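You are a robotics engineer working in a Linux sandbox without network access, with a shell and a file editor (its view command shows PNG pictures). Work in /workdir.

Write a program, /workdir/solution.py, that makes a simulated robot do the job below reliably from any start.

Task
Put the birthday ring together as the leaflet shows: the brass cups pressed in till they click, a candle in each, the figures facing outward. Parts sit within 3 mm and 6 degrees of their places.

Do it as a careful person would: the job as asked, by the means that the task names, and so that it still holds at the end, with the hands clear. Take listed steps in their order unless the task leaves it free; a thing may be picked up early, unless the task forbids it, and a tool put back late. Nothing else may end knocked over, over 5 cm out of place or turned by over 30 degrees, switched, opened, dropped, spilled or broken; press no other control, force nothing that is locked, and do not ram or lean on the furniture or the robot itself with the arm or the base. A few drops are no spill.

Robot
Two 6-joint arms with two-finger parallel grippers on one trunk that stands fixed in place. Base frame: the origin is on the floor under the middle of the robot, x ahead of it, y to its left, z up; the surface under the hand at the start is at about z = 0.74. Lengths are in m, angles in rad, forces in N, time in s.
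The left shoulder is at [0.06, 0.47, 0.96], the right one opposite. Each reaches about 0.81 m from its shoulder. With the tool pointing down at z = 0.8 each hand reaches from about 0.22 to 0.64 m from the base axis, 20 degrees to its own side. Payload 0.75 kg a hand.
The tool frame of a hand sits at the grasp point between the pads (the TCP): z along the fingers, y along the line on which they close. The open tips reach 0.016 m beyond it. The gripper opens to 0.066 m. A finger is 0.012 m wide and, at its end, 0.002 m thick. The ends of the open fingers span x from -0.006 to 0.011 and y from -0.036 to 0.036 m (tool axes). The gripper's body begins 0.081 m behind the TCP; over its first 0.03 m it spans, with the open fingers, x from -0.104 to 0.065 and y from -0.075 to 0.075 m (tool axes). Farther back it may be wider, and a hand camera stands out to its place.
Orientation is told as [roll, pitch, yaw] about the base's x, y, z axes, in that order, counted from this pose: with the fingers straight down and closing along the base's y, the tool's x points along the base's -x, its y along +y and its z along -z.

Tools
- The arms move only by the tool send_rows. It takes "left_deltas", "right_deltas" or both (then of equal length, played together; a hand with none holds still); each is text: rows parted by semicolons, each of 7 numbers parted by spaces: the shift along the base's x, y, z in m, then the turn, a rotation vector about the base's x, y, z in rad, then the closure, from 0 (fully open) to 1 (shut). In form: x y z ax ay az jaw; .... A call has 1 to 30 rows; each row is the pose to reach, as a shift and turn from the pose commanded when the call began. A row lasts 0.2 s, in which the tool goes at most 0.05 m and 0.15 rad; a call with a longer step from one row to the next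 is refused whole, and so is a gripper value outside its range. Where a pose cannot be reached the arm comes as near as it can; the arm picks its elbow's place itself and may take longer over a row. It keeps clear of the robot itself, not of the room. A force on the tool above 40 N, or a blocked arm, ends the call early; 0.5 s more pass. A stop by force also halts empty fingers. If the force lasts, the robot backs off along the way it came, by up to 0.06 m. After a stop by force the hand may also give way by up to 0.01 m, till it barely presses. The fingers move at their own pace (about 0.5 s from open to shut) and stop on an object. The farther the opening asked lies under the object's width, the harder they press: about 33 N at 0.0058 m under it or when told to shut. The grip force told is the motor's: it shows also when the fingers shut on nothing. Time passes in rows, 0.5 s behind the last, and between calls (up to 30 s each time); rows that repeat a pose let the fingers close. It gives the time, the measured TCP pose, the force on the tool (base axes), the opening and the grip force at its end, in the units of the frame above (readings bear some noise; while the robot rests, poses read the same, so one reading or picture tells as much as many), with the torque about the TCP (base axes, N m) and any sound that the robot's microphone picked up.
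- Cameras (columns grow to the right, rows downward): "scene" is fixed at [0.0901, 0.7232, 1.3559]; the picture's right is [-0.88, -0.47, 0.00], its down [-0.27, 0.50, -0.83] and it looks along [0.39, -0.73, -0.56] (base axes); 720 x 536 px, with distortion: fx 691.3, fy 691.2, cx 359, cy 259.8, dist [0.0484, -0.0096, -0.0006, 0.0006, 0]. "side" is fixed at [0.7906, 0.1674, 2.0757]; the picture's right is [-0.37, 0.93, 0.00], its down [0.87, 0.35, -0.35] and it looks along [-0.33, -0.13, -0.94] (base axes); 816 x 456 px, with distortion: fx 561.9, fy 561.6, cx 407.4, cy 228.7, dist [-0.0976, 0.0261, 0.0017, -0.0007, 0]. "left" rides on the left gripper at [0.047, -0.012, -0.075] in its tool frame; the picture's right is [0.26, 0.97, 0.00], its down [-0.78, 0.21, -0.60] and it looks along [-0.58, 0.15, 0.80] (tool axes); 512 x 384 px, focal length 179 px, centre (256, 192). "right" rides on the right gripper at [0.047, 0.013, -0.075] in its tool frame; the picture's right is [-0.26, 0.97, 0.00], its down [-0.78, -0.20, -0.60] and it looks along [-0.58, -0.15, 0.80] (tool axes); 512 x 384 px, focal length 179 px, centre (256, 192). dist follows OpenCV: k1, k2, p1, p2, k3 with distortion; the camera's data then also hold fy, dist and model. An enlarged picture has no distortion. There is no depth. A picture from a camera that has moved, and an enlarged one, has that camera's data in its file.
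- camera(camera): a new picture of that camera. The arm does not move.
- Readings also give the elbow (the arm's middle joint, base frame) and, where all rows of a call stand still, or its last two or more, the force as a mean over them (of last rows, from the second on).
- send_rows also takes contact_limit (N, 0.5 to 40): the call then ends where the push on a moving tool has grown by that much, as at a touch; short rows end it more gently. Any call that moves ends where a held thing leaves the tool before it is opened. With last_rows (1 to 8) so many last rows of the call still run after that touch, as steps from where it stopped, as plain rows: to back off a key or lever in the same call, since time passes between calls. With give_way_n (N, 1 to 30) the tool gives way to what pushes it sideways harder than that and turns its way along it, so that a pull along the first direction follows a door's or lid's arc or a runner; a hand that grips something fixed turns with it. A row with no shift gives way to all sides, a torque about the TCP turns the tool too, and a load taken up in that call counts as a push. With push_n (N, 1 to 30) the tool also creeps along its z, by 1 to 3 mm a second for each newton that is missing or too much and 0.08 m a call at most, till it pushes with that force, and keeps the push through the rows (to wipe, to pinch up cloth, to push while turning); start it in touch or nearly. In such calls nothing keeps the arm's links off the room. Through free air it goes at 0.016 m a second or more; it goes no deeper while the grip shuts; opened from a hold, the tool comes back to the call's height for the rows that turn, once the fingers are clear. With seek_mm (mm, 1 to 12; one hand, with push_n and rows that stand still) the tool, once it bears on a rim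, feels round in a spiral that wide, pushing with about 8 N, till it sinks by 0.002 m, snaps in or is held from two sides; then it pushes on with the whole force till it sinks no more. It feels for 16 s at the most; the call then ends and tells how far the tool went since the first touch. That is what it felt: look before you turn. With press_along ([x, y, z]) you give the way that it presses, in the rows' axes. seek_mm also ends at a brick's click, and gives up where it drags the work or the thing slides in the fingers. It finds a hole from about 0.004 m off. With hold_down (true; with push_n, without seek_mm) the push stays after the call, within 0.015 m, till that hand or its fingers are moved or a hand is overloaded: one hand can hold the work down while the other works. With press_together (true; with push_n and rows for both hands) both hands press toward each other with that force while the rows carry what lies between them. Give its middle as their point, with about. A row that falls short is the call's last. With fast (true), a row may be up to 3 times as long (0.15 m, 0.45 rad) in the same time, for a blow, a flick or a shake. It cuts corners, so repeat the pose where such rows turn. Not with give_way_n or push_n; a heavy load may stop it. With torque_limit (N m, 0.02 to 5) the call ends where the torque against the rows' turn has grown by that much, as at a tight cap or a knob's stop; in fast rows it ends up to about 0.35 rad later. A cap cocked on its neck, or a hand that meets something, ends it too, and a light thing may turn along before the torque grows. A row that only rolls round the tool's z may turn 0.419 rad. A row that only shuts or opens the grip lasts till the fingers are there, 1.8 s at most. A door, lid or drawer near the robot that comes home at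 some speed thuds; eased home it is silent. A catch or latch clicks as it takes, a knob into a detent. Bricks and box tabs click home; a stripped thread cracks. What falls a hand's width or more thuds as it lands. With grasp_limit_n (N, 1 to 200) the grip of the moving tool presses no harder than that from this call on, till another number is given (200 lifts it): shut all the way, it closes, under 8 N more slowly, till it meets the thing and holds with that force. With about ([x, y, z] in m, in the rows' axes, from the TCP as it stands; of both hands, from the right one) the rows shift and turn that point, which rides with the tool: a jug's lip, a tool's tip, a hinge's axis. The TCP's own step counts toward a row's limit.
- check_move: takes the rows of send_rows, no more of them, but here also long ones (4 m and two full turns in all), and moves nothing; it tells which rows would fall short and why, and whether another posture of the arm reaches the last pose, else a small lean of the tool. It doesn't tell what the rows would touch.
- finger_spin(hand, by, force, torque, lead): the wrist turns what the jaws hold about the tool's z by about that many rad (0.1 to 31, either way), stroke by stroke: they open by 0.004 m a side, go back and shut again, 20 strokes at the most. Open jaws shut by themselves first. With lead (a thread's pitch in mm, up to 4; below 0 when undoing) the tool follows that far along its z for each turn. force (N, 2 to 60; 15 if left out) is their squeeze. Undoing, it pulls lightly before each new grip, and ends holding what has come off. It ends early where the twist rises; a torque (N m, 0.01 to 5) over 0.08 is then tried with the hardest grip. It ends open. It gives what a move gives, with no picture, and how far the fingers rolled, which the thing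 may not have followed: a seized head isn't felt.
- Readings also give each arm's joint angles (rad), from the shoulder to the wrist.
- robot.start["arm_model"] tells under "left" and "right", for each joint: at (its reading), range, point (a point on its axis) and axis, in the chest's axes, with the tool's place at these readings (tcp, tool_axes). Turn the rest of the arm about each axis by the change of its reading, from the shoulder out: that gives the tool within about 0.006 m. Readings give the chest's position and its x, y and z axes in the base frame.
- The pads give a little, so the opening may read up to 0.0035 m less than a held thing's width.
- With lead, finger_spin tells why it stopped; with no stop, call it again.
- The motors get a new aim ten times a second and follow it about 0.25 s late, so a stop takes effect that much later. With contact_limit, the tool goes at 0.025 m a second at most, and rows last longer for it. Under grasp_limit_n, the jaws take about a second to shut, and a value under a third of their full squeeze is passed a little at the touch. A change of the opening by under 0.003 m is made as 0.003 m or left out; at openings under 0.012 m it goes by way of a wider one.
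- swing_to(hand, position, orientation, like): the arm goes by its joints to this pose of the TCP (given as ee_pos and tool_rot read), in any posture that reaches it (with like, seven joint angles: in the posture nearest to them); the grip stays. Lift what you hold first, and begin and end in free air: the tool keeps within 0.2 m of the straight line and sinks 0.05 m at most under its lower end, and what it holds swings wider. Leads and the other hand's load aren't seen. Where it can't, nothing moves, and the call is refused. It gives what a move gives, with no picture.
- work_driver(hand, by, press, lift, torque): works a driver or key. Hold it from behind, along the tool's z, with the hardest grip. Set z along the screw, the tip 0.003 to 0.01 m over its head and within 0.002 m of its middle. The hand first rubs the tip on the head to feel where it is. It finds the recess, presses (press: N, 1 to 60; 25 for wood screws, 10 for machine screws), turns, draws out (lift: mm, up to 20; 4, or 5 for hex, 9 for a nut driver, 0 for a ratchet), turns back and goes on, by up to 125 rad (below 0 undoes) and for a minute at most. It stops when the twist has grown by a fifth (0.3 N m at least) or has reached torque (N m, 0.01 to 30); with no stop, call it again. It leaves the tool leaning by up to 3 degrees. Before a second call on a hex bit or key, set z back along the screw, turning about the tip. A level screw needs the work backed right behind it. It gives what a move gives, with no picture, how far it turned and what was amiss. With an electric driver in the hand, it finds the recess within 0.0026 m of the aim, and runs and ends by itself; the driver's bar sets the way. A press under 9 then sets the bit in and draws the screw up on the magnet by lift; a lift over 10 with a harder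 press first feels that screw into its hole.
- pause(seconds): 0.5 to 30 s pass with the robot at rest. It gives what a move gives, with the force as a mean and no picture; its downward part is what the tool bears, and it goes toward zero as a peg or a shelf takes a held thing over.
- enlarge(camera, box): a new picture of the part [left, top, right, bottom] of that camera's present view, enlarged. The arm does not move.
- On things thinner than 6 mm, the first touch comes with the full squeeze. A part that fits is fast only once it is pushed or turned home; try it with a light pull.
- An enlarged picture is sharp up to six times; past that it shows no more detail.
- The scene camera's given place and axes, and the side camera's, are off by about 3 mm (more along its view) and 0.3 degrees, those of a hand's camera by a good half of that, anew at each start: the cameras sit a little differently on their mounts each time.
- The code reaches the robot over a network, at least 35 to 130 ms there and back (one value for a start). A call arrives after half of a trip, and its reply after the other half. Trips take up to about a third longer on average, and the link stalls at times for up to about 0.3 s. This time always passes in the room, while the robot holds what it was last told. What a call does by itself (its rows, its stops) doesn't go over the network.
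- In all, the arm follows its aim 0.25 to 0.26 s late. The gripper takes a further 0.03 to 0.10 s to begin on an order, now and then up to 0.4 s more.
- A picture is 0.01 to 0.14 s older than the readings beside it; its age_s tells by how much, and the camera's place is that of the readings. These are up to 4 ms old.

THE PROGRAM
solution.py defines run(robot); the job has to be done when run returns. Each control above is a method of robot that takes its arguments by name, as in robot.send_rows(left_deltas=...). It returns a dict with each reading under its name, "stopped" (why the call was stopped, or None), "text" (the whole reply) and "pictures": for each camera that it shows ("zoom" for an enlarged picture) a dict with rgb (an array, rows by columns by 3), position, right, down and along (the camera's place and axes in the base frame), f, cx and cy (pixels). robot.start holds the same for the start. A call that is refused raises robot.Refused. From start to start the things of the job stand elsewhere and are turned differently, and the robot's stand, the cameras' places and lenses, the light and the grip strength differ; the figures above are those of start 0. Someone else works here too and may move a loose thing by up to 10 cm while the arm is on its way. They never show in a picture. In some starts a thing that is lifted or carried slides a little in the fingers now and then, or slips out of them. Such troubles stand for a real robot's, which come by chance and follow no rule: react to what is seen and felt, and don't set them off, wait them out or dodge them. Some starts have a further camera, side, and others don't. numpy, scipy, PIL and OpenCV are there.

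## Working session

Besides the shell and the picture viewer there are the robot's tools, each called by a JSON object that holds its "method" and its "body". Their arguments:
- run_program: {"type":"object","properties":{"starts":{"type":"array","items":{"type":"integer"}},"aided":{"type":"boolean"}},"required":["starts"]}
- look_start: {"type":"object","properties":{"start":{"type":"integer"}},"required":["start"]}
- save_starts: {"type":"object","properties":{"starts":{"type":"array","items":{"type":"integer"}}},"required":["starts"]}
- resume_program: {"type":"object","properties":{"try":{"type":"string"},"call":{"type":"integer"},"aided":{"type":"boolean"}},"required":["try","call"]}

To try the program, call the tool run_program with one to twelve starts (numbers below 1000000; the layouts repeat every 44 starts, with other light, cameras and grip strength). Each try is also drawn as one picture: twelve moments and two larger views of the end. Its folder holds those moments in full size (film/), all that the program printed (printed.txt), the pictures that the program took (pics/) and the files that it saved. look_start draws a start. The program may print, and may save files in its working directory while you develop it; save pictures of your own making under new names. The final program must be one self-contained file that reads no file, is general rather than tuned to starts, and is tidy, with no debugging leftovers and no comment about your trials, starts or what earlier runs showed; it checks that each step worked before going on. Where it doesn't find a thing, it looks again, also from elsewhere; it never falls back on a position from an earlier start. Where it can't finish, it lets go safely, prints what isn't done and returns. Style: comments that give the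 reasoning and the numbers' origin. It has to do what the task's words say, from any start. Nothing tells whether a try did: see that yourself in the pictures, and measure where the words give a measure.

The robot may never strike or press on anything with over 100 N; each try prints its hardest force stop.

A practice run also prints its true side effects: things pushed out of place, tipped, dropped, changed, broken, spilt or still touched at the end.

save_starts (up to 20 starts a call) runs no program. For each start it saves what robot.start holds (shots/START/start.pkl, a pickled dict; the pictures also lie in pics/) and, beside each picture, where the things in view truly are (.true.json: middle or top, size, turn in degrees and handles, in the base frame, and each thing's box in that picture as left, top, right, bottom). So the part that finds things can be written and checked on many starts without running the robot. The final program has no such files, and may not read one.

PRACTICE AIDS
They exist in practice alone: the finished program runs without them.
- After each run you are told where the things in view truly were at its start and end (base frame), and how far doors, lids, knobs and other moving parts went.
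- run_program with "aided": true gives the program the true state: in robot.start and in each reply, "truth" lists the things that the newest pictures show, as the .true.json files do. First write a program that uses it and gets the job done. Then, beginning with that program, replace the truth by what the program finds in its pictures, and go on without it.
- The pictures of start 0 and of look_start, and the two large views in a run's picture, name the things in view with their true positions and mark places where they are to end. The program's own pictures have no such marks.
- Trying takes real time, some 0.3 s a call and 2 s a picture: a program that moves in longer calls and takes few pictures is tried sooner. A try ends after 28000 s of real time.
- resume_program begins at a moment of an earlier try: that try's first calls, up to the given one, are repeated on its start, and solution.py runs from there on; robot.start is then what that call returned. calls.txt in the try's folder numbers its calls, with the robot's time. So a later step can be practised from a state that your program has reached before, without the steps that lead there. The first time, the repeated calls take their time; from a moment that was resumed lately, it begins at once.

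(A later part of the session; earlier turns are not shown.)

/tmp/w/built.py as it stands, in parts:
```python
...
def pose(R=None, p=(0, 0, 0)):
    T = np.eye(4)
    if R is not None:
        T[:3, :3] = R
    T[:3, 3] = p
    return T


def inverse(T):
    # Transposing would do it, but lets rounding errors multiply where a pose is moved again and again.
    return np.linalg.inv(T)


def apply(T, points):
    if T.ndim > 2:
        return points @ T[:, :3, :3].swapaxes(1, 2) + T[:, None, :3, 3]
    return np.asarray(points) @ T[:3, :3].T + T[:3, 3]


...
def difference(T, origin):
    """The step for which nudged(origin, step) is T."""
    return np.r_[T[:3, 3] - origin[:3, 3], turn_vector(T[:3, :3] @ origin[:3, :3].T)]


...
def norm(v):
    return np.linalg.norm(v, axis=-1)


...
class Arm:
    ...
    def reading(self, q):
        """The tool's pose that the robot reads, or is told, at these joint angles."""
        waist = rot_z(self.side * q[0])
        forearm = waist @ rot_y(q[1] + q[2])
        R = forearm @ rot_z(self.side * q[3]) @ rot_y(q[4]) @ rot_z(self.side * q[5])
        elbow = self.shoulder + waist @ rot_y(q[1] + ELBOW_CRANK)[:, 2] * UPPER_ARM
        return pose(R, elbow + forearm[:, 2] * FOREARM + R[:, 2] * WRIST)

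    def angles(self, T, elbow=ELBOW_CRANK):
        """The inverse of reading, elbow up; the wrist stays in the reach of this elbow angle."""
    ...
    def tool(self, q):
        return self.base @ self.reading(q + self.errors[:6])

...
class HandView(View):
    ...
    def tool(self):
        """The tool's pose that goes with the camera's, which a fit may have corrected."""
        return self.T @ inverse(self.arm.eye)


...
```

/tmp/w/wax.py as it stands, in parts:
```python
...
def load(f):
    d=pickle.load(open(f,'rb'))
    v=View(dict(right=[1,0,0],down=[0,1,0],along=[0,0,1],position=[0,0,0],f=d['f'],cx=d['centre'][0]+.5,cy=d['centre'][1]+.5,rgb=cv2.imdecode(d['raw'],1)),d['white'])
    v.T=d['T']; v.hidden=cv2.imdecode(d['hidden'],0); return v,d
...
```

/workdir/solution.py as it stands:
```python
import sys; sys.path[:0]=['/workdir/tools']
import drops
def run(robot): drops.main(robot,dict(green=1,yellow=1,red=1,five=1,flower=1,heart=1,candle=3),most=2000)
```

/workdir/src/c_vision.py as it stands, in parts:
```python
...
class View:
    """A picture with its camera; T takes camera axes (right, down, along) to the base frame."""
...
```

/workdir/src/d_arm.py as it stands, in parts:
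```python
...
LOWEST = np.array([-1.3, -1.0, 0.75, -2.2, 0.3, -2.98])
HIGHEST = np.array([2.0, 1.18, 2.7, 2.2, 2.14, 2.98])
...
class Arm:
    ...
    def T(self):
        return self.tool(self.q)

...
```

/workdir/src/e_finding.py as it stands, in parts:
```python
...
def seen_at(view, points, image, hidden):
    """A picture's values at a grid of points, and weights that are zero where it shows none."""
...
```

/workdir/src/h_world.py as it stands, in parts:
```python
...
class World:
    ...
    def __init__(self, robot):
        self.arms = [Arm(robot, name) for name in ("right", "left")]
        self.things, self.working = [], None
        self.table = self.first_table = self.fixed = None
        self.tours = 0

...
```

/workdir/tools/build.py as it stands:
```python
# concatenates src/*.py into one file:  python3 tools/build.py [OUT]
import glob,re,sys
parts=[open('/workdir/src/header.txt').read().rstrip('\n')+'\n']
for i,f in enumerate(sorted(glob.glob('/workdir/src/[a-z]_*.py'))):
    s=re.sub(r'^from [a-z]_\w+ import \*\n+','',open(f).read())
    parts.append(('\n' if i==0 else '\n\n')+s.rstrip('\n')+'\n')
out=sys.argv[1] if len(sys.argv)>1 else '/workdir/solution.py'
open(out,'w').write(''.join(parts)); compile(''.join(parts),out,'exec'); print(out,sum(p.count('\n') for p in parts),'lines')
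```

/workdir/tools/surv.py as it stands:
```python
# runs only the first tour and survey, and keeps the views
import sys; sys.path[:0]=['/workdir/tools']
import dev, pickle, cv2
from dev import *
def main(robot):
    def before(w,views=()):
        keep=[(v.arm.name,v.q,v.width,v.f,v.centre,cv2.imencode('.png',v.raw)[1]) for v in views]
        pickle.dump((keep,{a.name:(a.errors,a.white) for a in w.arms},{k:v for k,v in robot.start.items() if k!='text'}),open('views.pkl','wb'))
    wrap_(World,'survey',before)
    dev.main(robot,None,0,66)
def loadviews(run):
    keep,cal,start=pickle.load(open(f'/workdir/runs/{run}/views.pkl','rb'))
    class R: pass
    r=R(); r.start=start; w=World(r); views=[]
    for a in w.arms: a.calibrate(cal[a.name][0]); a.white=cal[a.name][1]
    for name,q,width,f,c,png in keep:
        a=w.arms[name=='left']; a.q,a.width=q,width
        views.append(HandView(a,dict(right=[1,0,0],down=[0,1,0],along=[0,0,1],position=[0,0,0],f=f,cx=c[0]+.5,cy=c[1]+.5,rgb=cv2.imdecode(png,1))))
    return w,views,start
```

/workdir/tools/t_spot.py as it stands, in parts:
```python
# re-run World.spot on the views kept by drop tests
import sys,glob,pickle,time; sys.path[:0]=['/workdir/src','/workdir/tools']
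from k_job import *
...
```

```bash
cd /workdir; ls runs/056_start265/pics | head -50; cat runs/056_start265/pics/$(ls runs/056_start265/pics | grep json | sed -n 6p); echo; cat tools/repics.py; head -70 runs/056_start265/calls.txt | cut -c1-140
```

```text
000_left.json
000_left.png
000_right.json
000_right.png
000_scene.json
000_scene.png
000_side.json
000_side.png
005_zoom.json
005_zoom.png
006_zoom.json
006_zoom.png
010_zoom.json
010_zoom.png
011_zoom.json
011_zoom.png
014_zoom.json
014_zoom.png
015_zoom.json
015_zoom.png
017_zoom.json
017_zoom.png
018_zoom.json
018_zoom.png
022_zoom.json
022_zoom.png
023_zoom.json
023_zoom.png
025_zoom.json
025_zoom.png
026_zoom.json
026_zoom.png
030_zoom.json
030_zoom.png
031_zoom.json
031_zoom.png
033_zoom.json
033_zoom.png
034_zoom.json
034_zoom.png
037_zoom.json
037_zoom.png
038_zoom.json
038_zoom.png
042_zoom.json
042_zoom.png
043_zoom.json
043_zoom.png
047_zoom.json
047_zoom.png
{"position": [0.249, -0.2066, 1.1064], "right": [0.2584, 0.9661, 0.0002], "down": [0.7751, -0.2074, 0.5968], "along": [0.5766, -0.154, -0.8024], "f": 357.4, "cx": 0.0, "cy": 384.0, "age_s": 0.04}
# rebuilds the tours of an unaided try from its saved pictures
import sys,glob,json; sys.path[:0]=['/workdir/tools']
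from surv import *
from PIL import Image
def zooms(run):
    out=[]
    for j in sorted(glob.glob(f'/workdir/runs/{run}/pics/*zoom*.json'),key=lambda j:int(j.split('/')[-1].split('_')[0])):
        d=json.load(open(j)); d['file']=j[:-4]+'png'; d['T']=pose(np.c_[d['right'],d['down'],d['along']],d['position']); out.append(d)
    return out
def tours(run,like,count):
    w,ref,start=loadviews(like); z0=zooms(like); z=zooms(run); views=[]
    for i in range(18*count):
        r=ref[i%18]; a=r.arm; d=z[2*i]; R0=a.reading(r.q); T0=z0[2*(i%18)]['T']
        u,_,vt=np.linalg.svd((d['T']@inverse(T0)@R0)[:3,:3]); T=d['T']@inverse(T0)@R0; T[:3,:3]=u@vt
        a.q,a.width=a.angles(T),r.width
        rgb=np.hstack([np.array(Image.open(x['file']).convert('RGB')) for x in z[2*i:2*i+2]])
        views.append(HandView(a,dict(d,rgb=rgb)))
    return w,views
1 1.4 s swing_to
2 3.0 s swing_to
3 6.8 s send_rows
4 6.8 s enlarge
5 6.9 s enlarge
6 12.4 s send_rows
7 13.6 s send_rows
8 13.7 s enlarge
9 13.7 s enlarge
10 18.3 s send_rows
11 18.3 s enlarge
12 18.4 s enlarge
13 20.2 s send_rows
14 20.2 s enlarge
15 20.3 s enlarge
16 25.7 s send_rows
17 26.8 s send_rows
18 26.9 s enlarge
19 26.9 s enlarge
20 29.9 s send_rows
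21 29.9 s enlarge
22 30.0 s enlarge
23 35.4 s send_rows
24 36.3 s send_rows
25 36.4 s enlarge
26 36.5 s enlarge
27 40.3 s send_rows
28 40.3 s enlarge
29 40.4 s enlarge
30 45.7 s send_rows
31 45.8 s enlarge
32 45.8 s enlarge
33 49.6 s send_rows
34 53.4 s send_rows
35 53.4 s enlarge
36 53.5 s enlarge
37 58.8 s send_rows
38 60.0 s send_rows
39 60.0 s enlarge
40 60.1 s enlarge
41 64.7 s send_rows
42 64.7 s enlarge
43 64.8 s enlarge
44 66.5 s send_rows
45 66.6 s enlarge
46 66.6 s enlarge
47 72.0 s send_rows
48 73.2 s send_rows
49 73.2 s enlarge
50 73.3 s enlarge
51 76.2 s send_rows
52 76.3 s enlarge
53 76.3 s enlarge
54 81.7 s send_rows
55 82.7 s send_rows
56 82.7 s enlarge
57 82.8 s enlarge
58 86.5 s send_rows
59 86.6 s enlarge
60 86.6 s enlarge
61 91.8 s send_rows
62 91.9 s enlarge
63 91.9 s enlarge
64 95.7 s send_rows
65 126.5 s swing_to
66 131.8 s send_rows
67 133.4 s send_rows
68 133.4 s enlarge
69 135.3 s send_rows
70 136.2 s send_rows
```

```bash
cd /workdir; cat src/d_arm.py
```

```text
from c_vision import *


# ---------------------------------------------------------------- the arms
# Link lengths, joint ranges and the camera's mount are those of robot.start["arm_model"] and of
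# the robot's description. The left arm is the mirror image of the right one.

UPPER_ARM, FOREARM, WRIST = 0.30585, 0.300, 0.1997
ELBOW_CRANK = 0.19595              # the upper arm's own bend
MOUNT = pose(np.array([[-0.2560, -0.7758, -0.5767], [0.9667, -0.2055, -0.1527],
                       [0.0, -0.5966, 0.8025]]), (0.0472, 0.01245, -0.0755))
# Inside the joints' ranges, and clear of a straight elbow or wrist: with the elbow under 0.75 rad
# its friction alone reads as nearly the 40 N that stop a move.
LOWEST = np.array([-1.3, -1.0, 0.75, -2.2, 0.3, -2.98])
HIGHEST = np.array([2.0, 1.18, 2.7, 2.2, 2.14, 2.98])
EASY_ELBOW = 0.9                   # bent this far, the elbow's friction reads as 30 N at the most
# Friction keeps each joint this far behind its aim (rad), and the arm hangs this far under it,
# with the wrist 0.45 m out. At the shoulder both grow with the reach, by the second row a metre.
DRAG = np.array([[2.5, 21.0, 10.0, 2.5, 5.5, 4.0], [0, 24.0, 0, 0, 0, 0]]) * 1e-3
SAG = np.array([[0.0, 23.0, 6.0, 0.0, 0.5, 0.0], [0, 53.0, 0, 0, 0, 0]]) * 1e-3
# The torque with which each joint follows its aim (N m per rad), from its lag under a push. The
# elbow's friction bears half of what comes on it, so it counts as twice as stiff as it is.
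STIFFNESS = np.array([43.0, 265.0, 450.0, 24.0, 45.0, 10.0])


class Trouble(Exception):
    """A step did not go as planned; the text says how."""


class Arm:
    """One arm. Poses are true ones, as far as errors holds what its readings get wrong."""

    def __init__(self, robot, name):
        self.robot, self.name = robot, name
        self.side = 1 if name == "right" else -1
        self.shoulder = np.array([0.06, -0.47 * self.side, 0.96])
        mirror = np.diag([1.0, self.side, 1.0, 1.0])
        self.mount = mirror @ MOUNT @ np.diag([self.side, 1.0, 1.0, 1.0])
        self.calibrate(np.zeros(18))
        self.drag, self.sag = DRAG.copy(), SAG.copy()
        self.white = np.ones(3, np.float32)
        self.jaw, self.clicked = 0.0, False
        self.frame = robot.start["pictures"][name]     # a whole picture, for the camera's lens
        self.read(robot.start)
        self.aim, self.stop = self.q, None

    def calibrate(self, errors):
        """Errors: six of the joints' zeros, six of the shoulder's pose, six of the camera's."""
        self.errors = errors
        self.base = nudged(pose(None, self.shoulder), errors[6:12]) @ pose(None, -self.shoulder)
        self.eye = nudged(self.mount, errors[12:])

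    def reading(self, q):
        """The tool's pose that the robot reads, or is told, at these joint angles."""
        waist = rot_z(self.side * q[0])
        forearm = waist @ rot_y(q[1] + q[2])
        R = forearm @ rot_z(self.side * q[3]) @ rot_y(q[4]) @ rot_z(self.side * q[5])
        elbow = self.shoulder + waist @ rot_y(q[1] + ELBOW_CRANK)[:, 2] * UPPER_ARM
        return pose(R, elbow + forearm[:, 2] * FOREARM + R[:, 2] * WRIST)

    def angles(self, T, elbow=ELBOW_CRANK):
        """The inverse of reading, elbow up; the wrist stays in the reach of this elbow angle."""
        x, y, z = (T[..., :3, 3] - T[..., :3, 2] * WRIST - self.shoulder).T
        reach = UPPER_ARM ** 2 + FOREARM ** 2 + 2 * UPPER_ARM * FOREARM * np.cos(elbow - ELBOW_CRANK)
        waist, out = np.arctan2(y, x), np.minimum(np.hypot(x, y), np.sqrt(np.abs(reach - z ** 2)))
        cosine = (out ** 2 + z ** 2 - UPPER_ARM ** 2 - FOREARM ** 2) / (2 * UPPER_ARM * FOREARM)
        bend = np.arccos(np.clip(cosine, -1, 1))
        rise = np.arctan2(out, z) - np.arctan2(FOREARM * np.sin(bend), UPPER_ARM + FOREARM * np.cos(bend))
        M = rot_y(-rise - bend) @ rot_z(-waist) @ T[..., :3, :3]
        return np.stack([self.side * waist, rise - ELBOW_CRANK, bend + ELBOW_CRANK,
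                         self.side * np.arctan2(M[..., 1, 2], M[..., 0, 2]),
                         np.arccos(np.clip(M[..., 2, 2], -1, 1)),
                         self.side * np.arctan2(M[..., 2, 1], -M[..., 2, 0])], -1)

    def tool(self, q):
        return self.base @ self.reading(q + self.errors[:6])

    def joints(self, T, elbow=0.5):
        q = self.angles(inverse(self.base) @ T, elbow + self.errors[2]) - self.errors[:6]
        q[..., 5] = wrap(q[..., 5])
        return q

    def reaches(self, T, margin=0.0):
        q = self.joints(T)
        return ((q >= LOWEST + margin) & (q <= HIGHEST - margin)).all(-1)

    @property
    def T(self):
        return self.tool(self.q)

    def read(self, reply):
        # The pose is told in finer steps than the joints are, so the joints are taken from it.
        roll, pitch, yaw = reply[self.name + "_tool_rot"]
        self.q = self.angles(pose(rot_z(yaw) @ rot_y(pitch) @ rot_x(roll) @ DOWN,
                                  reply[self.name + "_ee_pos"]))
        self.width = reply[self.name + "_gripper_width"]
        self.clicked |= any(sound in str(reply.get("heard")) for sound in ("snap", "click"))
        self.reply = reply

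    def swing(self, q):
        """Aim at these joint angles in absolute terms, which rows, being relative, cannot do."""
        T = self.reading(q)
        R = T[:3, :3] @ DOWN
        angles = [np.arctan2(R[2, 1], R[2, 2]), -np.arcsin(R[2, 0]), np.arctan2(R[1, 0], R[0, 0])]
        with contextlib.suppress(self.robot.Refused):
            self.read(self.robot.swing_to(hand=self.name, position=T[:3, 3].tolist(),
                                          orientation=[float(a) for a in angles],
                                          like=np.insert(q, 2, 0.0).tolist()))
            self.aim = self.q if self.reply["stopped"] else q

    def play(self, aims):
        """Send the joints through these aims. Returns whether they ran without a stop."""
        steps = []
        for aim in aims:
            last = steps[-1] if steps else self.aim
            step = difference(self.reading(aim), self.reading(last))
            count = int(max(norm(step[:3]) / 0.036, norm(step[3:]) / 0.12)) + 1
            steps += [last + (aim - last) * (i + 1) / count for i in range(count)]
        for first in range(0, len(steps), 24):
            chunk, origin = steps[first:first + 24], self.reading(self.aim)
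            rows = "; ".join(" ".join(f"{v:.5f}" for v in (*difference(self.reading(q), origin), self.jaw))
                             for q in chunk)
            self.read(self.robot.send_rows(**{self.name + "_deltas": rows}))
            short = "out of reach" in self.reply["text"]
            self.aim, self.stop = chunk[-1], self.reply["stopped"] or "a row fell short" * short
            if self.stop:
                # A stop leaves the aim near where the arm has got to; it is set anew.
                self.aim = self.q
                self.swing(self.aim_for(np.zeros(6)))
                return False
        return True

    def lag(self, q, way):
        """How far each joint's aim is from it while it turns this way (1 or -1) or rests (0)."""
        out = UPPER_ARM * np.sin(q[1] + ELBOW_CRANK) + FOREARM * np.sin(q[1] + q[2])
        return np.array([1, out - 0.45]) @ (way * self.drag - self.sag)

    def follow(self, path):
        """Move the joints along a path, aiming ahead of it by what their friction holds back."""
        path = np.array(path)
        moves = np.diff(np.vstack([self.q, path]), axis=0)
        way, travelled, aims = np.zeros(6), np.zeros(6), []
        for q, move in zip(path, moves):
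            # A joint turns about only for more than the 1.5 mrad step of its encoder.
            travelled = np.where(move * travelled < 0, move, travelled + move)
            way = np.where(np.abs(travelled) > 1.2e-3, np.sign(travelled), way)
            aims.append(q + self.lag(q, way))
        # The slack is taken up first, so that all joints set off together.
        first = path[min(2, len(path) - 1)] - self.q
        if not self.play([self.q + self.lag(self.q, np.sign(first) * (np.abs(first) > 1.2e-3))] + aims):
            return False
        # Each arm has its own friction, which is learnt a little from every move.
        more = np.clip(self.aim - self.q - self.lag(self.q, way), -DRAG[0], DRAG[0]) * np.abs(way)
        self.drag[0] += 0.12 * more * way
        self.sag[0] -= 0.12 * more
        return True

    def line(self, start, end, step=0.02, elbow=0.5):
        """Joint angles along a straight line between two poses, as near as the arm reaches."""
        whole = difference(end, start)
        count = int(max(norm(whole[:3]) / step, norm(whole[3:]) / 0.1)) + 1
        poses = np.array([nudged(start, whole * (i + 1) / count) for i in range(count)])
        return list(np.clip(self.joints(poses, elbow), LOWEST - 0.08, HIGHEST + 0.04))

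    def upward(self, T, height, step=0.02):
        """A line straight up, but drawn in by some millimetres where it would stretch the elbow."""
        return self.line(T, shifted(T, UP * height), step, min(self.joints(T)[2], EASY_ELBOW))

    def glide(self, T, step=0.02):
        return self.follow(self.line(self.T, T, step))

    def lift(self, height):
        return self.follow(self.upward(self.T, height, 0.006))

    def slopes(self, point):
        """How a point of the tool moves, and how the tool turns, with each joint."""
        at = pose(None, point)
        return np.array([difference(self.tool(self.q + step) @ at, self.T @ at)
                         for step in np.eye(6) * 1e-5]).T / 1e-5

    def aim_for(self, step):
        """The aim for a small step; joints that are to stay aim at the middle of their slack."""
        return self.q + step + self.lag(self.q, np.sign(step))

    def nudge(self, step, still=()):
        """A correction. A joint that rests further behind its aim than expected has that much more
        friction, so the step is added to that aim. The joints named as still keep theirs."""
        aim = self.aim_for(step)
        aim = np.where((self.aim + step - aim) * step > 0, self.aim + step, aim)
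        aim[list(still)] = self.aim[list(still)]
        return self.play([aim])

    def relax(self):
        return self.play([self.aim_for(np.zeros(6))])

    def dip(self, T, point, span=0.0, height=7 * MM):
        """Lower a point of the tool through where it is at the pose T, true to about 0.7 mm.

        Joints that set off together stick and slip by a millimetre or two. So the waist and the
        elbow line up a little higher, and the shoulder alone goes down. A feature that spans some
        length has to be turned right as well.
        """
        hover = self.joints(T)
        hover[1] += height / self.slopes(point)[2, 1]
        if not self.follow(list(np.linspace(self.q, hover, 5)[1:])):
            return False
        at, used = pose(None, point), [0, 1, 2, 5][:3 + (span > 0)]
        for nudges_left in range(7, -1, -1):
            J, miss = self.slopes(point), difference(T @ at, self.T @ at)
            left = miss - J[:, 1] * miss[2] / J[2, 1]
            if norm(left[:2]) + span * abs(left[5]) < 0.6 * MM + span * 0.004 or not nudges_left:
                break
            step = np.zeros(6)
            step[used] = np.linalg.solve(J[np.ix_(used, used)], miss[used])
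            if not self.nudge(step * (np.abs(step) > [0.0005, 0, 0.001, 0, 0, 0.002]), still=[1, 3, 4]):
                return False
        aim = self.aim_for(np.eye(6)[1] * (miss[2] - 3 * MM) / J[2, 1])
        return self.play([(self.aim + aim) / 2, aim])

    def sink(self, depth):
        """Go straight down, giving way sideways, till something bears the tool or by this depth.

        The arm gives 0.3 mm a newton near its shoulder and 1.2 mm far out; no step presses with
        more than 11 N.
        """
        floor = self.T[2, 3] - depth
        stride = min(8 * MM, 11 * (self.slopes(np.zeros(3))[2] ** 2 / STIFFNESS).sum())
        while self.T[2, 3] > floor:
            before = self.T
            step = self.joints(shifted(before, -UP * stride)) - self.q
            aim = self.aim_for(step * [0, 1, 0, 0, 0, 0]) + step * [1, 0, 1, 1, 1, 1]
            if not self.play([aim - step / 2, aim]):
                return False
            if before[2, 3] - self.T[2, 3] < 0.375 * stride:
                break
        return True

    def press(self, point, force):
        """Press a point of the tool straight down with a force, and ease off again."""
        step = self.slopes(point)[:3].T @ (-UP * force) / STIFFNESS
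        touch = self.aim_for(step * [0, 1, 0, 0, 0, 0]) - step * [0, 1, 0, 0, 0, 0]
        self.play([touch + step * share for share in (0.2, 0.4, 0.6, 0.8, 1, 1, 1, 1, 0.5, 0)])

    def set_jaw(self, width):
        self.jaw = float(np.clip(1 - width / OPEN, 0, 1))
        return self.play([self.aim])

    def picture(self, box):
        return self.robot.enlarge(camera=self.name, box=[int(v) for v in box])["pictures"]["zoom"]

    def wide_view(self):
        """The upper half of the camera's view, which the fingers leave free, at twice the size."""
        left, right = self.picture((0, 0, 256, 192)), self.picture((256, 0, 512, 192))
        return HandView(self, dict(left, rgb=np.hstack([left["rgb"], right["rgb"]])))

    def close_view(self, points, border=12 * MM):
        """A picture enlarged, by four times at most, to what lies round these points."""
        local = apply(inverse(self.T @ self.eye), points)
        depth = np.maximum(local[:, 2:], 0.03)
        f, centre, size = self.frame["f"], [self.frame["cx"], self.frame["cy"]], np.array([512, 384])
        low = np.clip(((local[:, :2] - border) / depth * f).min(0) + centre, 0, size)
        high = np.clip(((local[:, :2] + border) / depth * f).max(0) + centre, 0, size)
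        extent = np.ceil(128 * max(((high - low) / size).max(), 0.25)) * np.array([4, 3])
        corner = np.clip(np.rint((low + high - extent) / 2), 0, size - extent)
        return HandView(self, self.picture((*corner, *(corner + extent))))


def evenly(start, end):
    """Joint angles that go evenly from start to end."""
    count = int((np.abs(end - start) / [0.05, 0.05, 0.05, 0.09, 0.09, 0.09]).max()) + 1
    return list(np.linspace(start, end, count + 1)[1:])


class HandView(View):
    """A picture from a hand's camera, in which the fingers hide their part."""

    def __init__(self, arm, picture):
        super().__init__(picture, arm.white)
        self.arm, self.q, self.width = arm, arm.q, arm.width
        self.place()

    def place(self):
        """Put the camera where the arm's calibration has it."""
        tool = self.arm.tool(self.q)
        self.T = tool @ self.arm.eye
        fingers = self.draw(finger_solids(self.width), tool)
        self.hidden = cv2.dilate(fingers, np.ones((2 * int(self.f / 90) + 1,) * 2, np.uint8))

    @property
    def tool(self):
        """The tool's pose that goes with the camera's, which a fit may have corrected."""
        return self.T @ inverse(self.arm.eye)


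def tool_axes(yaw, lean=0.0, toward=0.0):
    """Fingers down with the camera behind them as seen along yaw, then leant to point toward."""
    return turn(lean * np.array([np.sin(toward), -np.cos(toward), 0])) @ rot_z(yaw) @ DOWN
```

```bash
cd /workdir; cat > tools/t_leaf44.py <<'EOF'
# rectifies the leaflet of every layout from a try's survey pictures
import sys,glob,pickle,json; sys.path[:0]=['/workdir/src','/workdir/tools']
from k_job import *
from PIL import Image
done={}
u,w=np.meshgrid(np.arange(-.21,.21,.001),np.arange(.305,0,-.001))
for f in sorted(glob.glob('/workdir/runs/*/end.pkl'),reverse=True):
    run=f.split('/')[3]; s=int(run.split('start')[1])%44
    if s in done: continue
    try: job=pickle.load(open(f,'rb'))
    except Exception as e: continue
    js=sorted(glob.glob(f'/workdir/runs/{run}/pics/*zoom*.json'),key=lambda j:int(j.split('/')[-1].split('_')[0]))[:36]
    if len(js)<36 or int(js[0].split('/')[-1].split('_')[0])>10: continue
    W=job.world; L=getattr(W,'first_table',W.table).leaflet
    if L is None: print(run,'no leaflet'); continue
    P=apply(L,np.stack([u,w,0*u],-1)); tot=0; wt=1e-12
    for j in js:
        d=json.load(open(j)); T=pose(np.c_[d['right'],d['down'],d['along']],d['position'])
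        best=None
        for a in W.arms:
            R=T@inverse(a.mount); uu,_,vt=np.linalg.svd(R[:3,:3]); R[:3,:3]=uu@vt
            q=a.angles(R); e=norm(difference(a.reading(q),R))+ (np.maximum(LOWEST-q,0)+np.maximum(q-HIGHEST,0)).sum()
            # the mounts differ by their tilt: the true one has a level tool
            e+=abs(np.sin(q[3]))*.01
            if best is None or e<best[0]: best=(e,a,q)
        _,a,q=best
        d['rgb']=np.array(Image.open(j[:-4]+'png').convert('RGB'))
        v=View(d,a.white); v.T=a.tool(q)@a.eye
        im,ww=seen_at(v,P,v.rgb,v.hidden); ww=ww**6
        tot=tot+im*ww[...,None]; wt=wt+ww
    done[s]=np.clip(tot/wt[...,None],0,255).astype(np.uint8); cv2.putText(done[s],str(s),(3,20),0,.7,(255,0,255),2)
print(sorted(set(range(44))-set(done)))
pickle.dump(done,open('/tmp/w/leaf44.pkl','wb'))
ks=sorted(done)
for n in range(0,len(ks),16):
    ims=[done[k] for k in ks[n:n+16]]; ims+= [0*ims[0]]*(-len(ims)%4)
    cv2.imwrite(f'/tmp/w/leaf{n//16}.png',np.vstack([np.hstack(ims[i:i+4]) for i in range(0,len(ims),4)])[...,::-1])
EOF
rm -f /tmp/w/leaf?.png; grep -n "def seen_at" -A14 src/e_finding.py; time python3 tools/t_leaf44.py
```

```text
16:def seen_at(view, points, image, hidden):
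17-    """A picture's values at a grid of points, and weights that are zero where it shows none."""
18-    pixels = view.project(points)
19-    depth = view.depth(points)
20-    shown = view.inside(pixels, 1) & (depth > 0.02) & (view.sample(pixels, hidden) == 0)
21-    # Pictures count by their sharpness, up to the half millimetre per pixel that is of use.
22-    return view.sample(pixels, image), shown * np.minimum(view.f / np.maximum(depth, 0.02) / 2000, 1) ** 2
23-
24-
25-def colour_volume(views, colour, area, layers, known=()):
26-    """How far the views agree on a colour in each cell of space. Things known hide their part; but
27-    something may have dropped on a quarter, so over one all counts that stands out from it."""
28-    points = np.concatenate([grid_points(area, TABLE + z) for z in layers])
29-    total = weights = 0.0
30-    for view in views:
[]
real	0m43.793s
user	0m41.907s
sys	0m1.447s
```

View /tmp/w/leaf0.png

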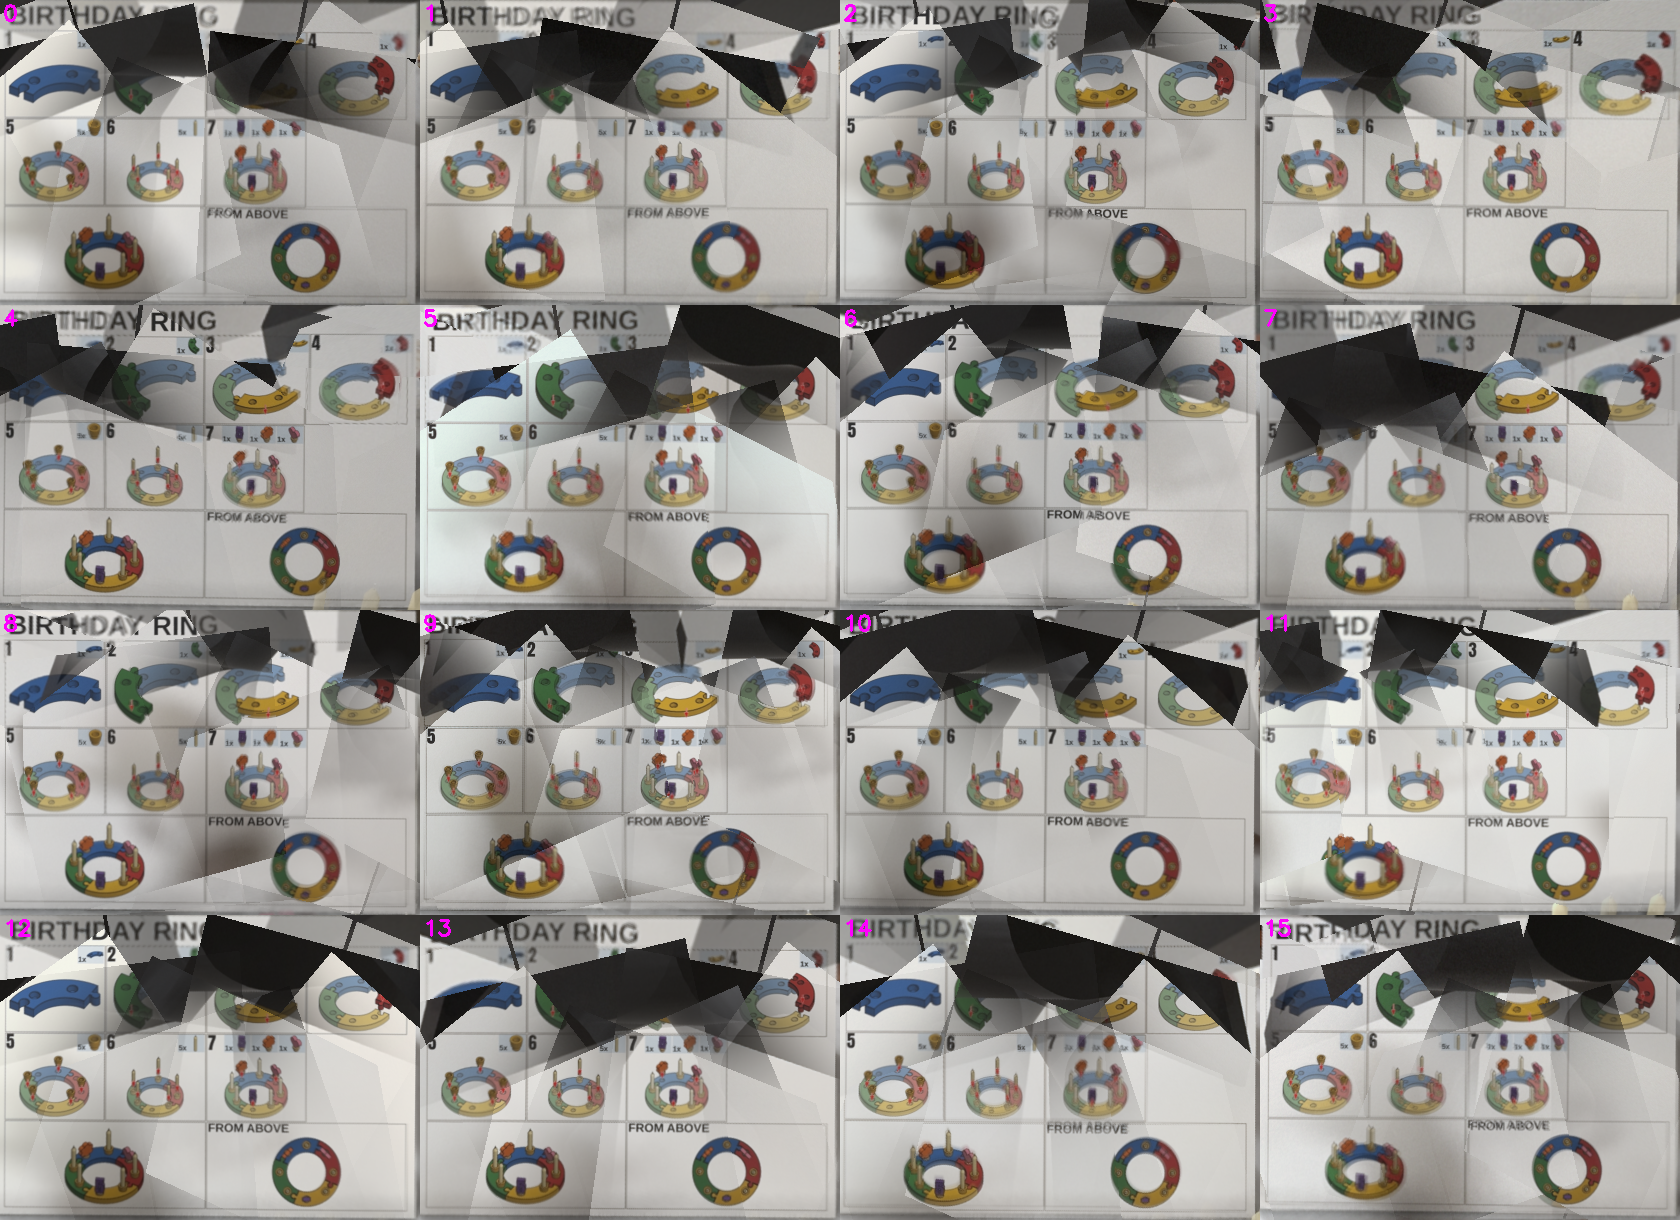

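```bash
cd /workdir; rm -f /tmp/w/leafb.png; python3 -c "
import pickle,numpy as np,cv2
d=pickle.load(open('/tmp/w/leaf44.pkl','rb'))
ims=[]
for k in range(16,44):
    im=np.hstack([d[k][205:300,55:155],d[k][205:300,260:355]]); im=cv2.resize(im,None,fx=2,fy=2,interpolation=cv2.INTER_CUBIC); cv2.putText(im,str(k),(3,20),0,.7,(255,0,255),2); ims.append(im)
cv2.imwrite('/tmp/w/leafb.png',np.vstack([np.hstack(ims[i:i+4]) for i in range(0,28,4)])[...,::-1])
"
```

```text
(no output)
```

View /tmp/w/leafb.png

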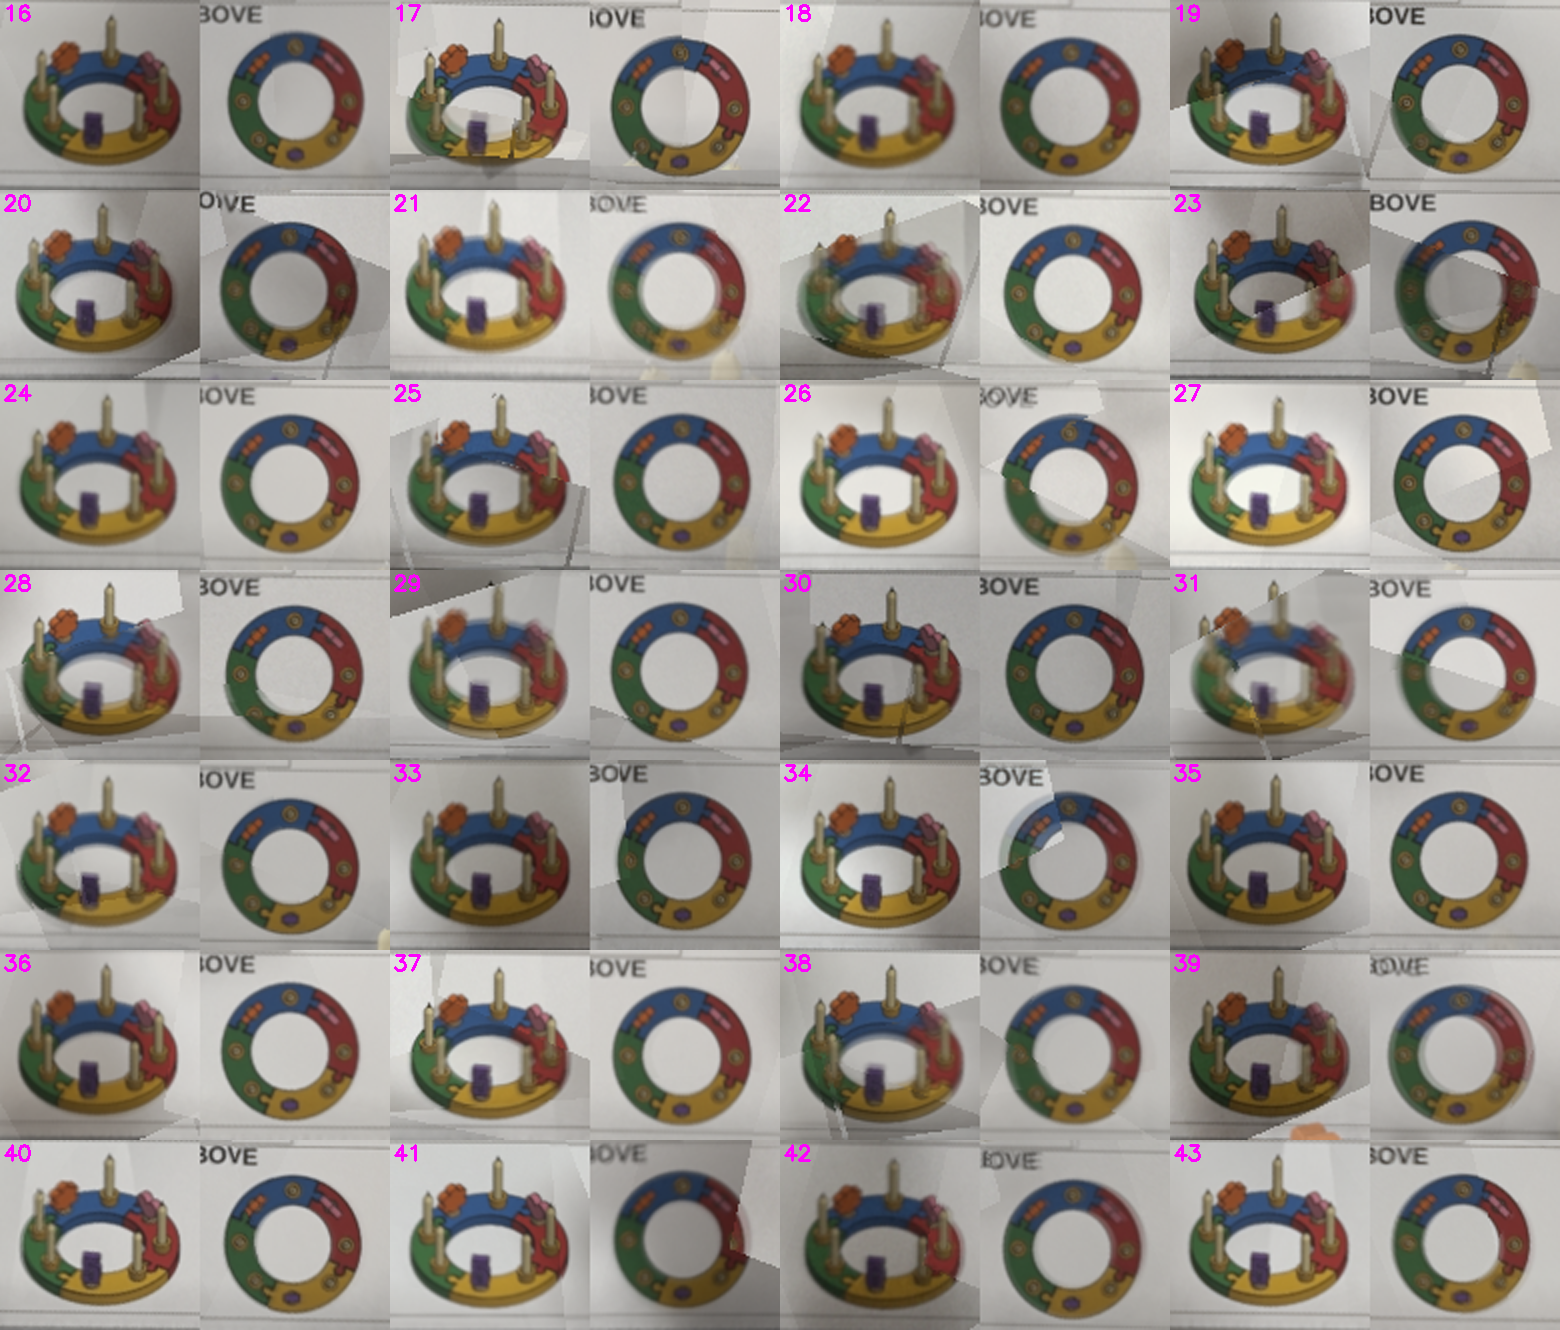

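```bash
cd /workdir; python3 tools/build.py; awk 'length>120' solution.py | wc -l; python3 -m pyflakes solution.py 2>&1 | head; grep -n -i -E "trial|start [0-9]|layout|run 0|earlier run|debug|pickle|open\(" solution.py; cp solution.py keep/solution_058.py; cp -r src keep/src_058; cat /tmp/w/ends.py
```

```text
/workdir/solution.py 2674 lines
0
python3.13: No module named pyflakes
import numpy as np
# blue green yellow red (x y yaw) | five candles (x y) | heart flower five (x y yaw), mm and degrees, from the run's reply
D={220:"358 -78 179 433 -6 -92 362 69 -1 286 -2 89|326 -80 434 -38 437 26 330 73 284 29|283 -33 111 389 -80 22 393 71 156",
222:"274 -35 149 375 -9 -121 350 92 -31 249 67 59|246 -20 361 -37 394 17 325 110 263 95|231 41 -98 300 -53 171 379 78 127",
223:"361 22 -1 285 -51 89 357 -126 179 433 -53 -91|392 24 283 -19 282 -83 389 -128 435 -85|436 -22 111 329 25 20 326 -128 -24",
224:"393 -92 -147 418 11 -59 317 35 33 292 -68 121|368 -111 436 -15 404 40 289 20 274 -42|306 -96 144 421 -77 55 342 54 -169",
225:"275 52 89 346 -23 179 422 49 -91 350 124 -1|273 84 315 -25 378 -26 425 81 382 126|319 126 22 271 20 111 424 17 66",
226:"385 3 -118 355 103 -28 254 72 61 285 -27 152|373 -26 384 91 328 119 237 46 256 -14|312 -43 -5 402 30 -96 268 101 -141",
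227:"412 -155 -179 486 -81 -91 413 -8 1 338 -82 90|380 -158 488 -112 489 -49 381 -6 336 -50|336 -113 -68 443 -157 23 444 -5 158",
228:"244 82 62 276 -17 152 375 13 -118 344 113 -28|257 112 247 -4 303 -34 392 40 373 101|318 129 -6 227 56 -96 363 -15 39",
229:"396 -47 -120 369 54 -30 268 27 60 295 -74 150|383 -76 398 41 343 72 250 1 267 -61|321 -92 -7 414 -21 83 281 56 -142",
231:"285 -7 91 359 -80 -179 433 -5 -90 358 68 1|282 24 328 -83 391 -81 435 27 390 72|326 70 -156 283 -39 -67 435 -36 68",
233:"331 -8 92 409 -78 -176 479 1 -88 402 70 4|328 23 378 -82 440 -78 481 33 433 75|370 71 26 330 -40 115 483 -30 70",
234:"362 3 28 333 -97 119 433 -127 -152 463 -28 -62|390 20 316 -70 345 -126 462 -114 481 -54|451 1 -39 333 -9 -130 406 -144 6"}
w=lambda a,m=360:(a+m/2)%m-m/2
for s,t in D.items():
    q,c,f=[np.array(x.split(),float) for x in t.split('|')]; q=q.reshape(4,3); c=c.reshape(5,2); f=f.reshape(3,3)
    m=q[:,:2].mean(0); y0=q[0,2]+w(q[:,2]-q[0,2]-90*np.arange(4)).mean()
    at=lambda r,a:m+r*np.array([np.cos(np.radians(y0+90+a)),np.sin(np.radians(y0+90+a))])
    d=[np.hypot(*(q[i,:2]-at(73.8,90*i))) for i in range(4)]+[min(np.hypot(*(p-at(82,a))) for p in c) for a in (-22.5,67.5,112.5,202.5,247.5)]
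    d+=[np.hypot(*(p[:2]-at(82,a))) for p,a in zip(f,(292.5,22.5,157.5))]
    a=list(w(q[:,2]-y0-90*np.arange(4)))+[w(f[0,2]-y0-292.5,180),w(f[1,2]-y0-22.5,180),w(f[2,2]-y0-337.5)]
    print(s,'worst %.1f mm, %.1f deg'%(max(d),np.abs(a).max()))
print('in the frame of the blue quarter / of the quarter before')
R=lambda a:np.array([[np.cos(a),-np.sin(a)],[np.sin(a),np.cos(a)]])
for s,t in D.items():
    q,c,f=[np.array(x.split(),float) for x in t.split('|')]; q=q.reshape(4,3); c=c.reshape(5,2); f=f.reshape(3,3)
    holes=np.array([[c[0],f[1,:2]],[c[1],c[2]],[f[2,:2],c[3]],[c[4],f[0,:2]]]); P=[]
    for i in range(4):
        d=holes[i,0]-holes[i,1]; y=np.radians(q[i,2]+w(np.degrees(np.arctan2(d[1],d[0]))-q[i,2])/2)
        P.append((np.mean([q[i,:2]+R(y)@[0,2],holes[i,0]-R(y)@[31.4,0],holes[i,1]+R(y)@[31.4,0]],0),y))
    def err(i,j):
        k=R(np.pi/2*(j-i)); e=[]
        for p in ([31.4,0],[0,0],[-31.4,0]):
            e.append(np.hypot(*(R(-P[i][1])@(P[j][0]+R(P[j][1])@p-P[i][0])-(k@(np.array(p)+[0,75.8])-[0,75.8]))))
        return e
    print(s,'%.1f'%max(max(err(0,j)) for j in (1,2,3)),' '.join('%.1f'%err(i,(i+1)%4)[1] for i in range(4)),'skew %.1f'%np.mean([w(np.degrees(P[i+1][1]-P[i][1])-90)*(-1)**i for i in range(3)]))
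```

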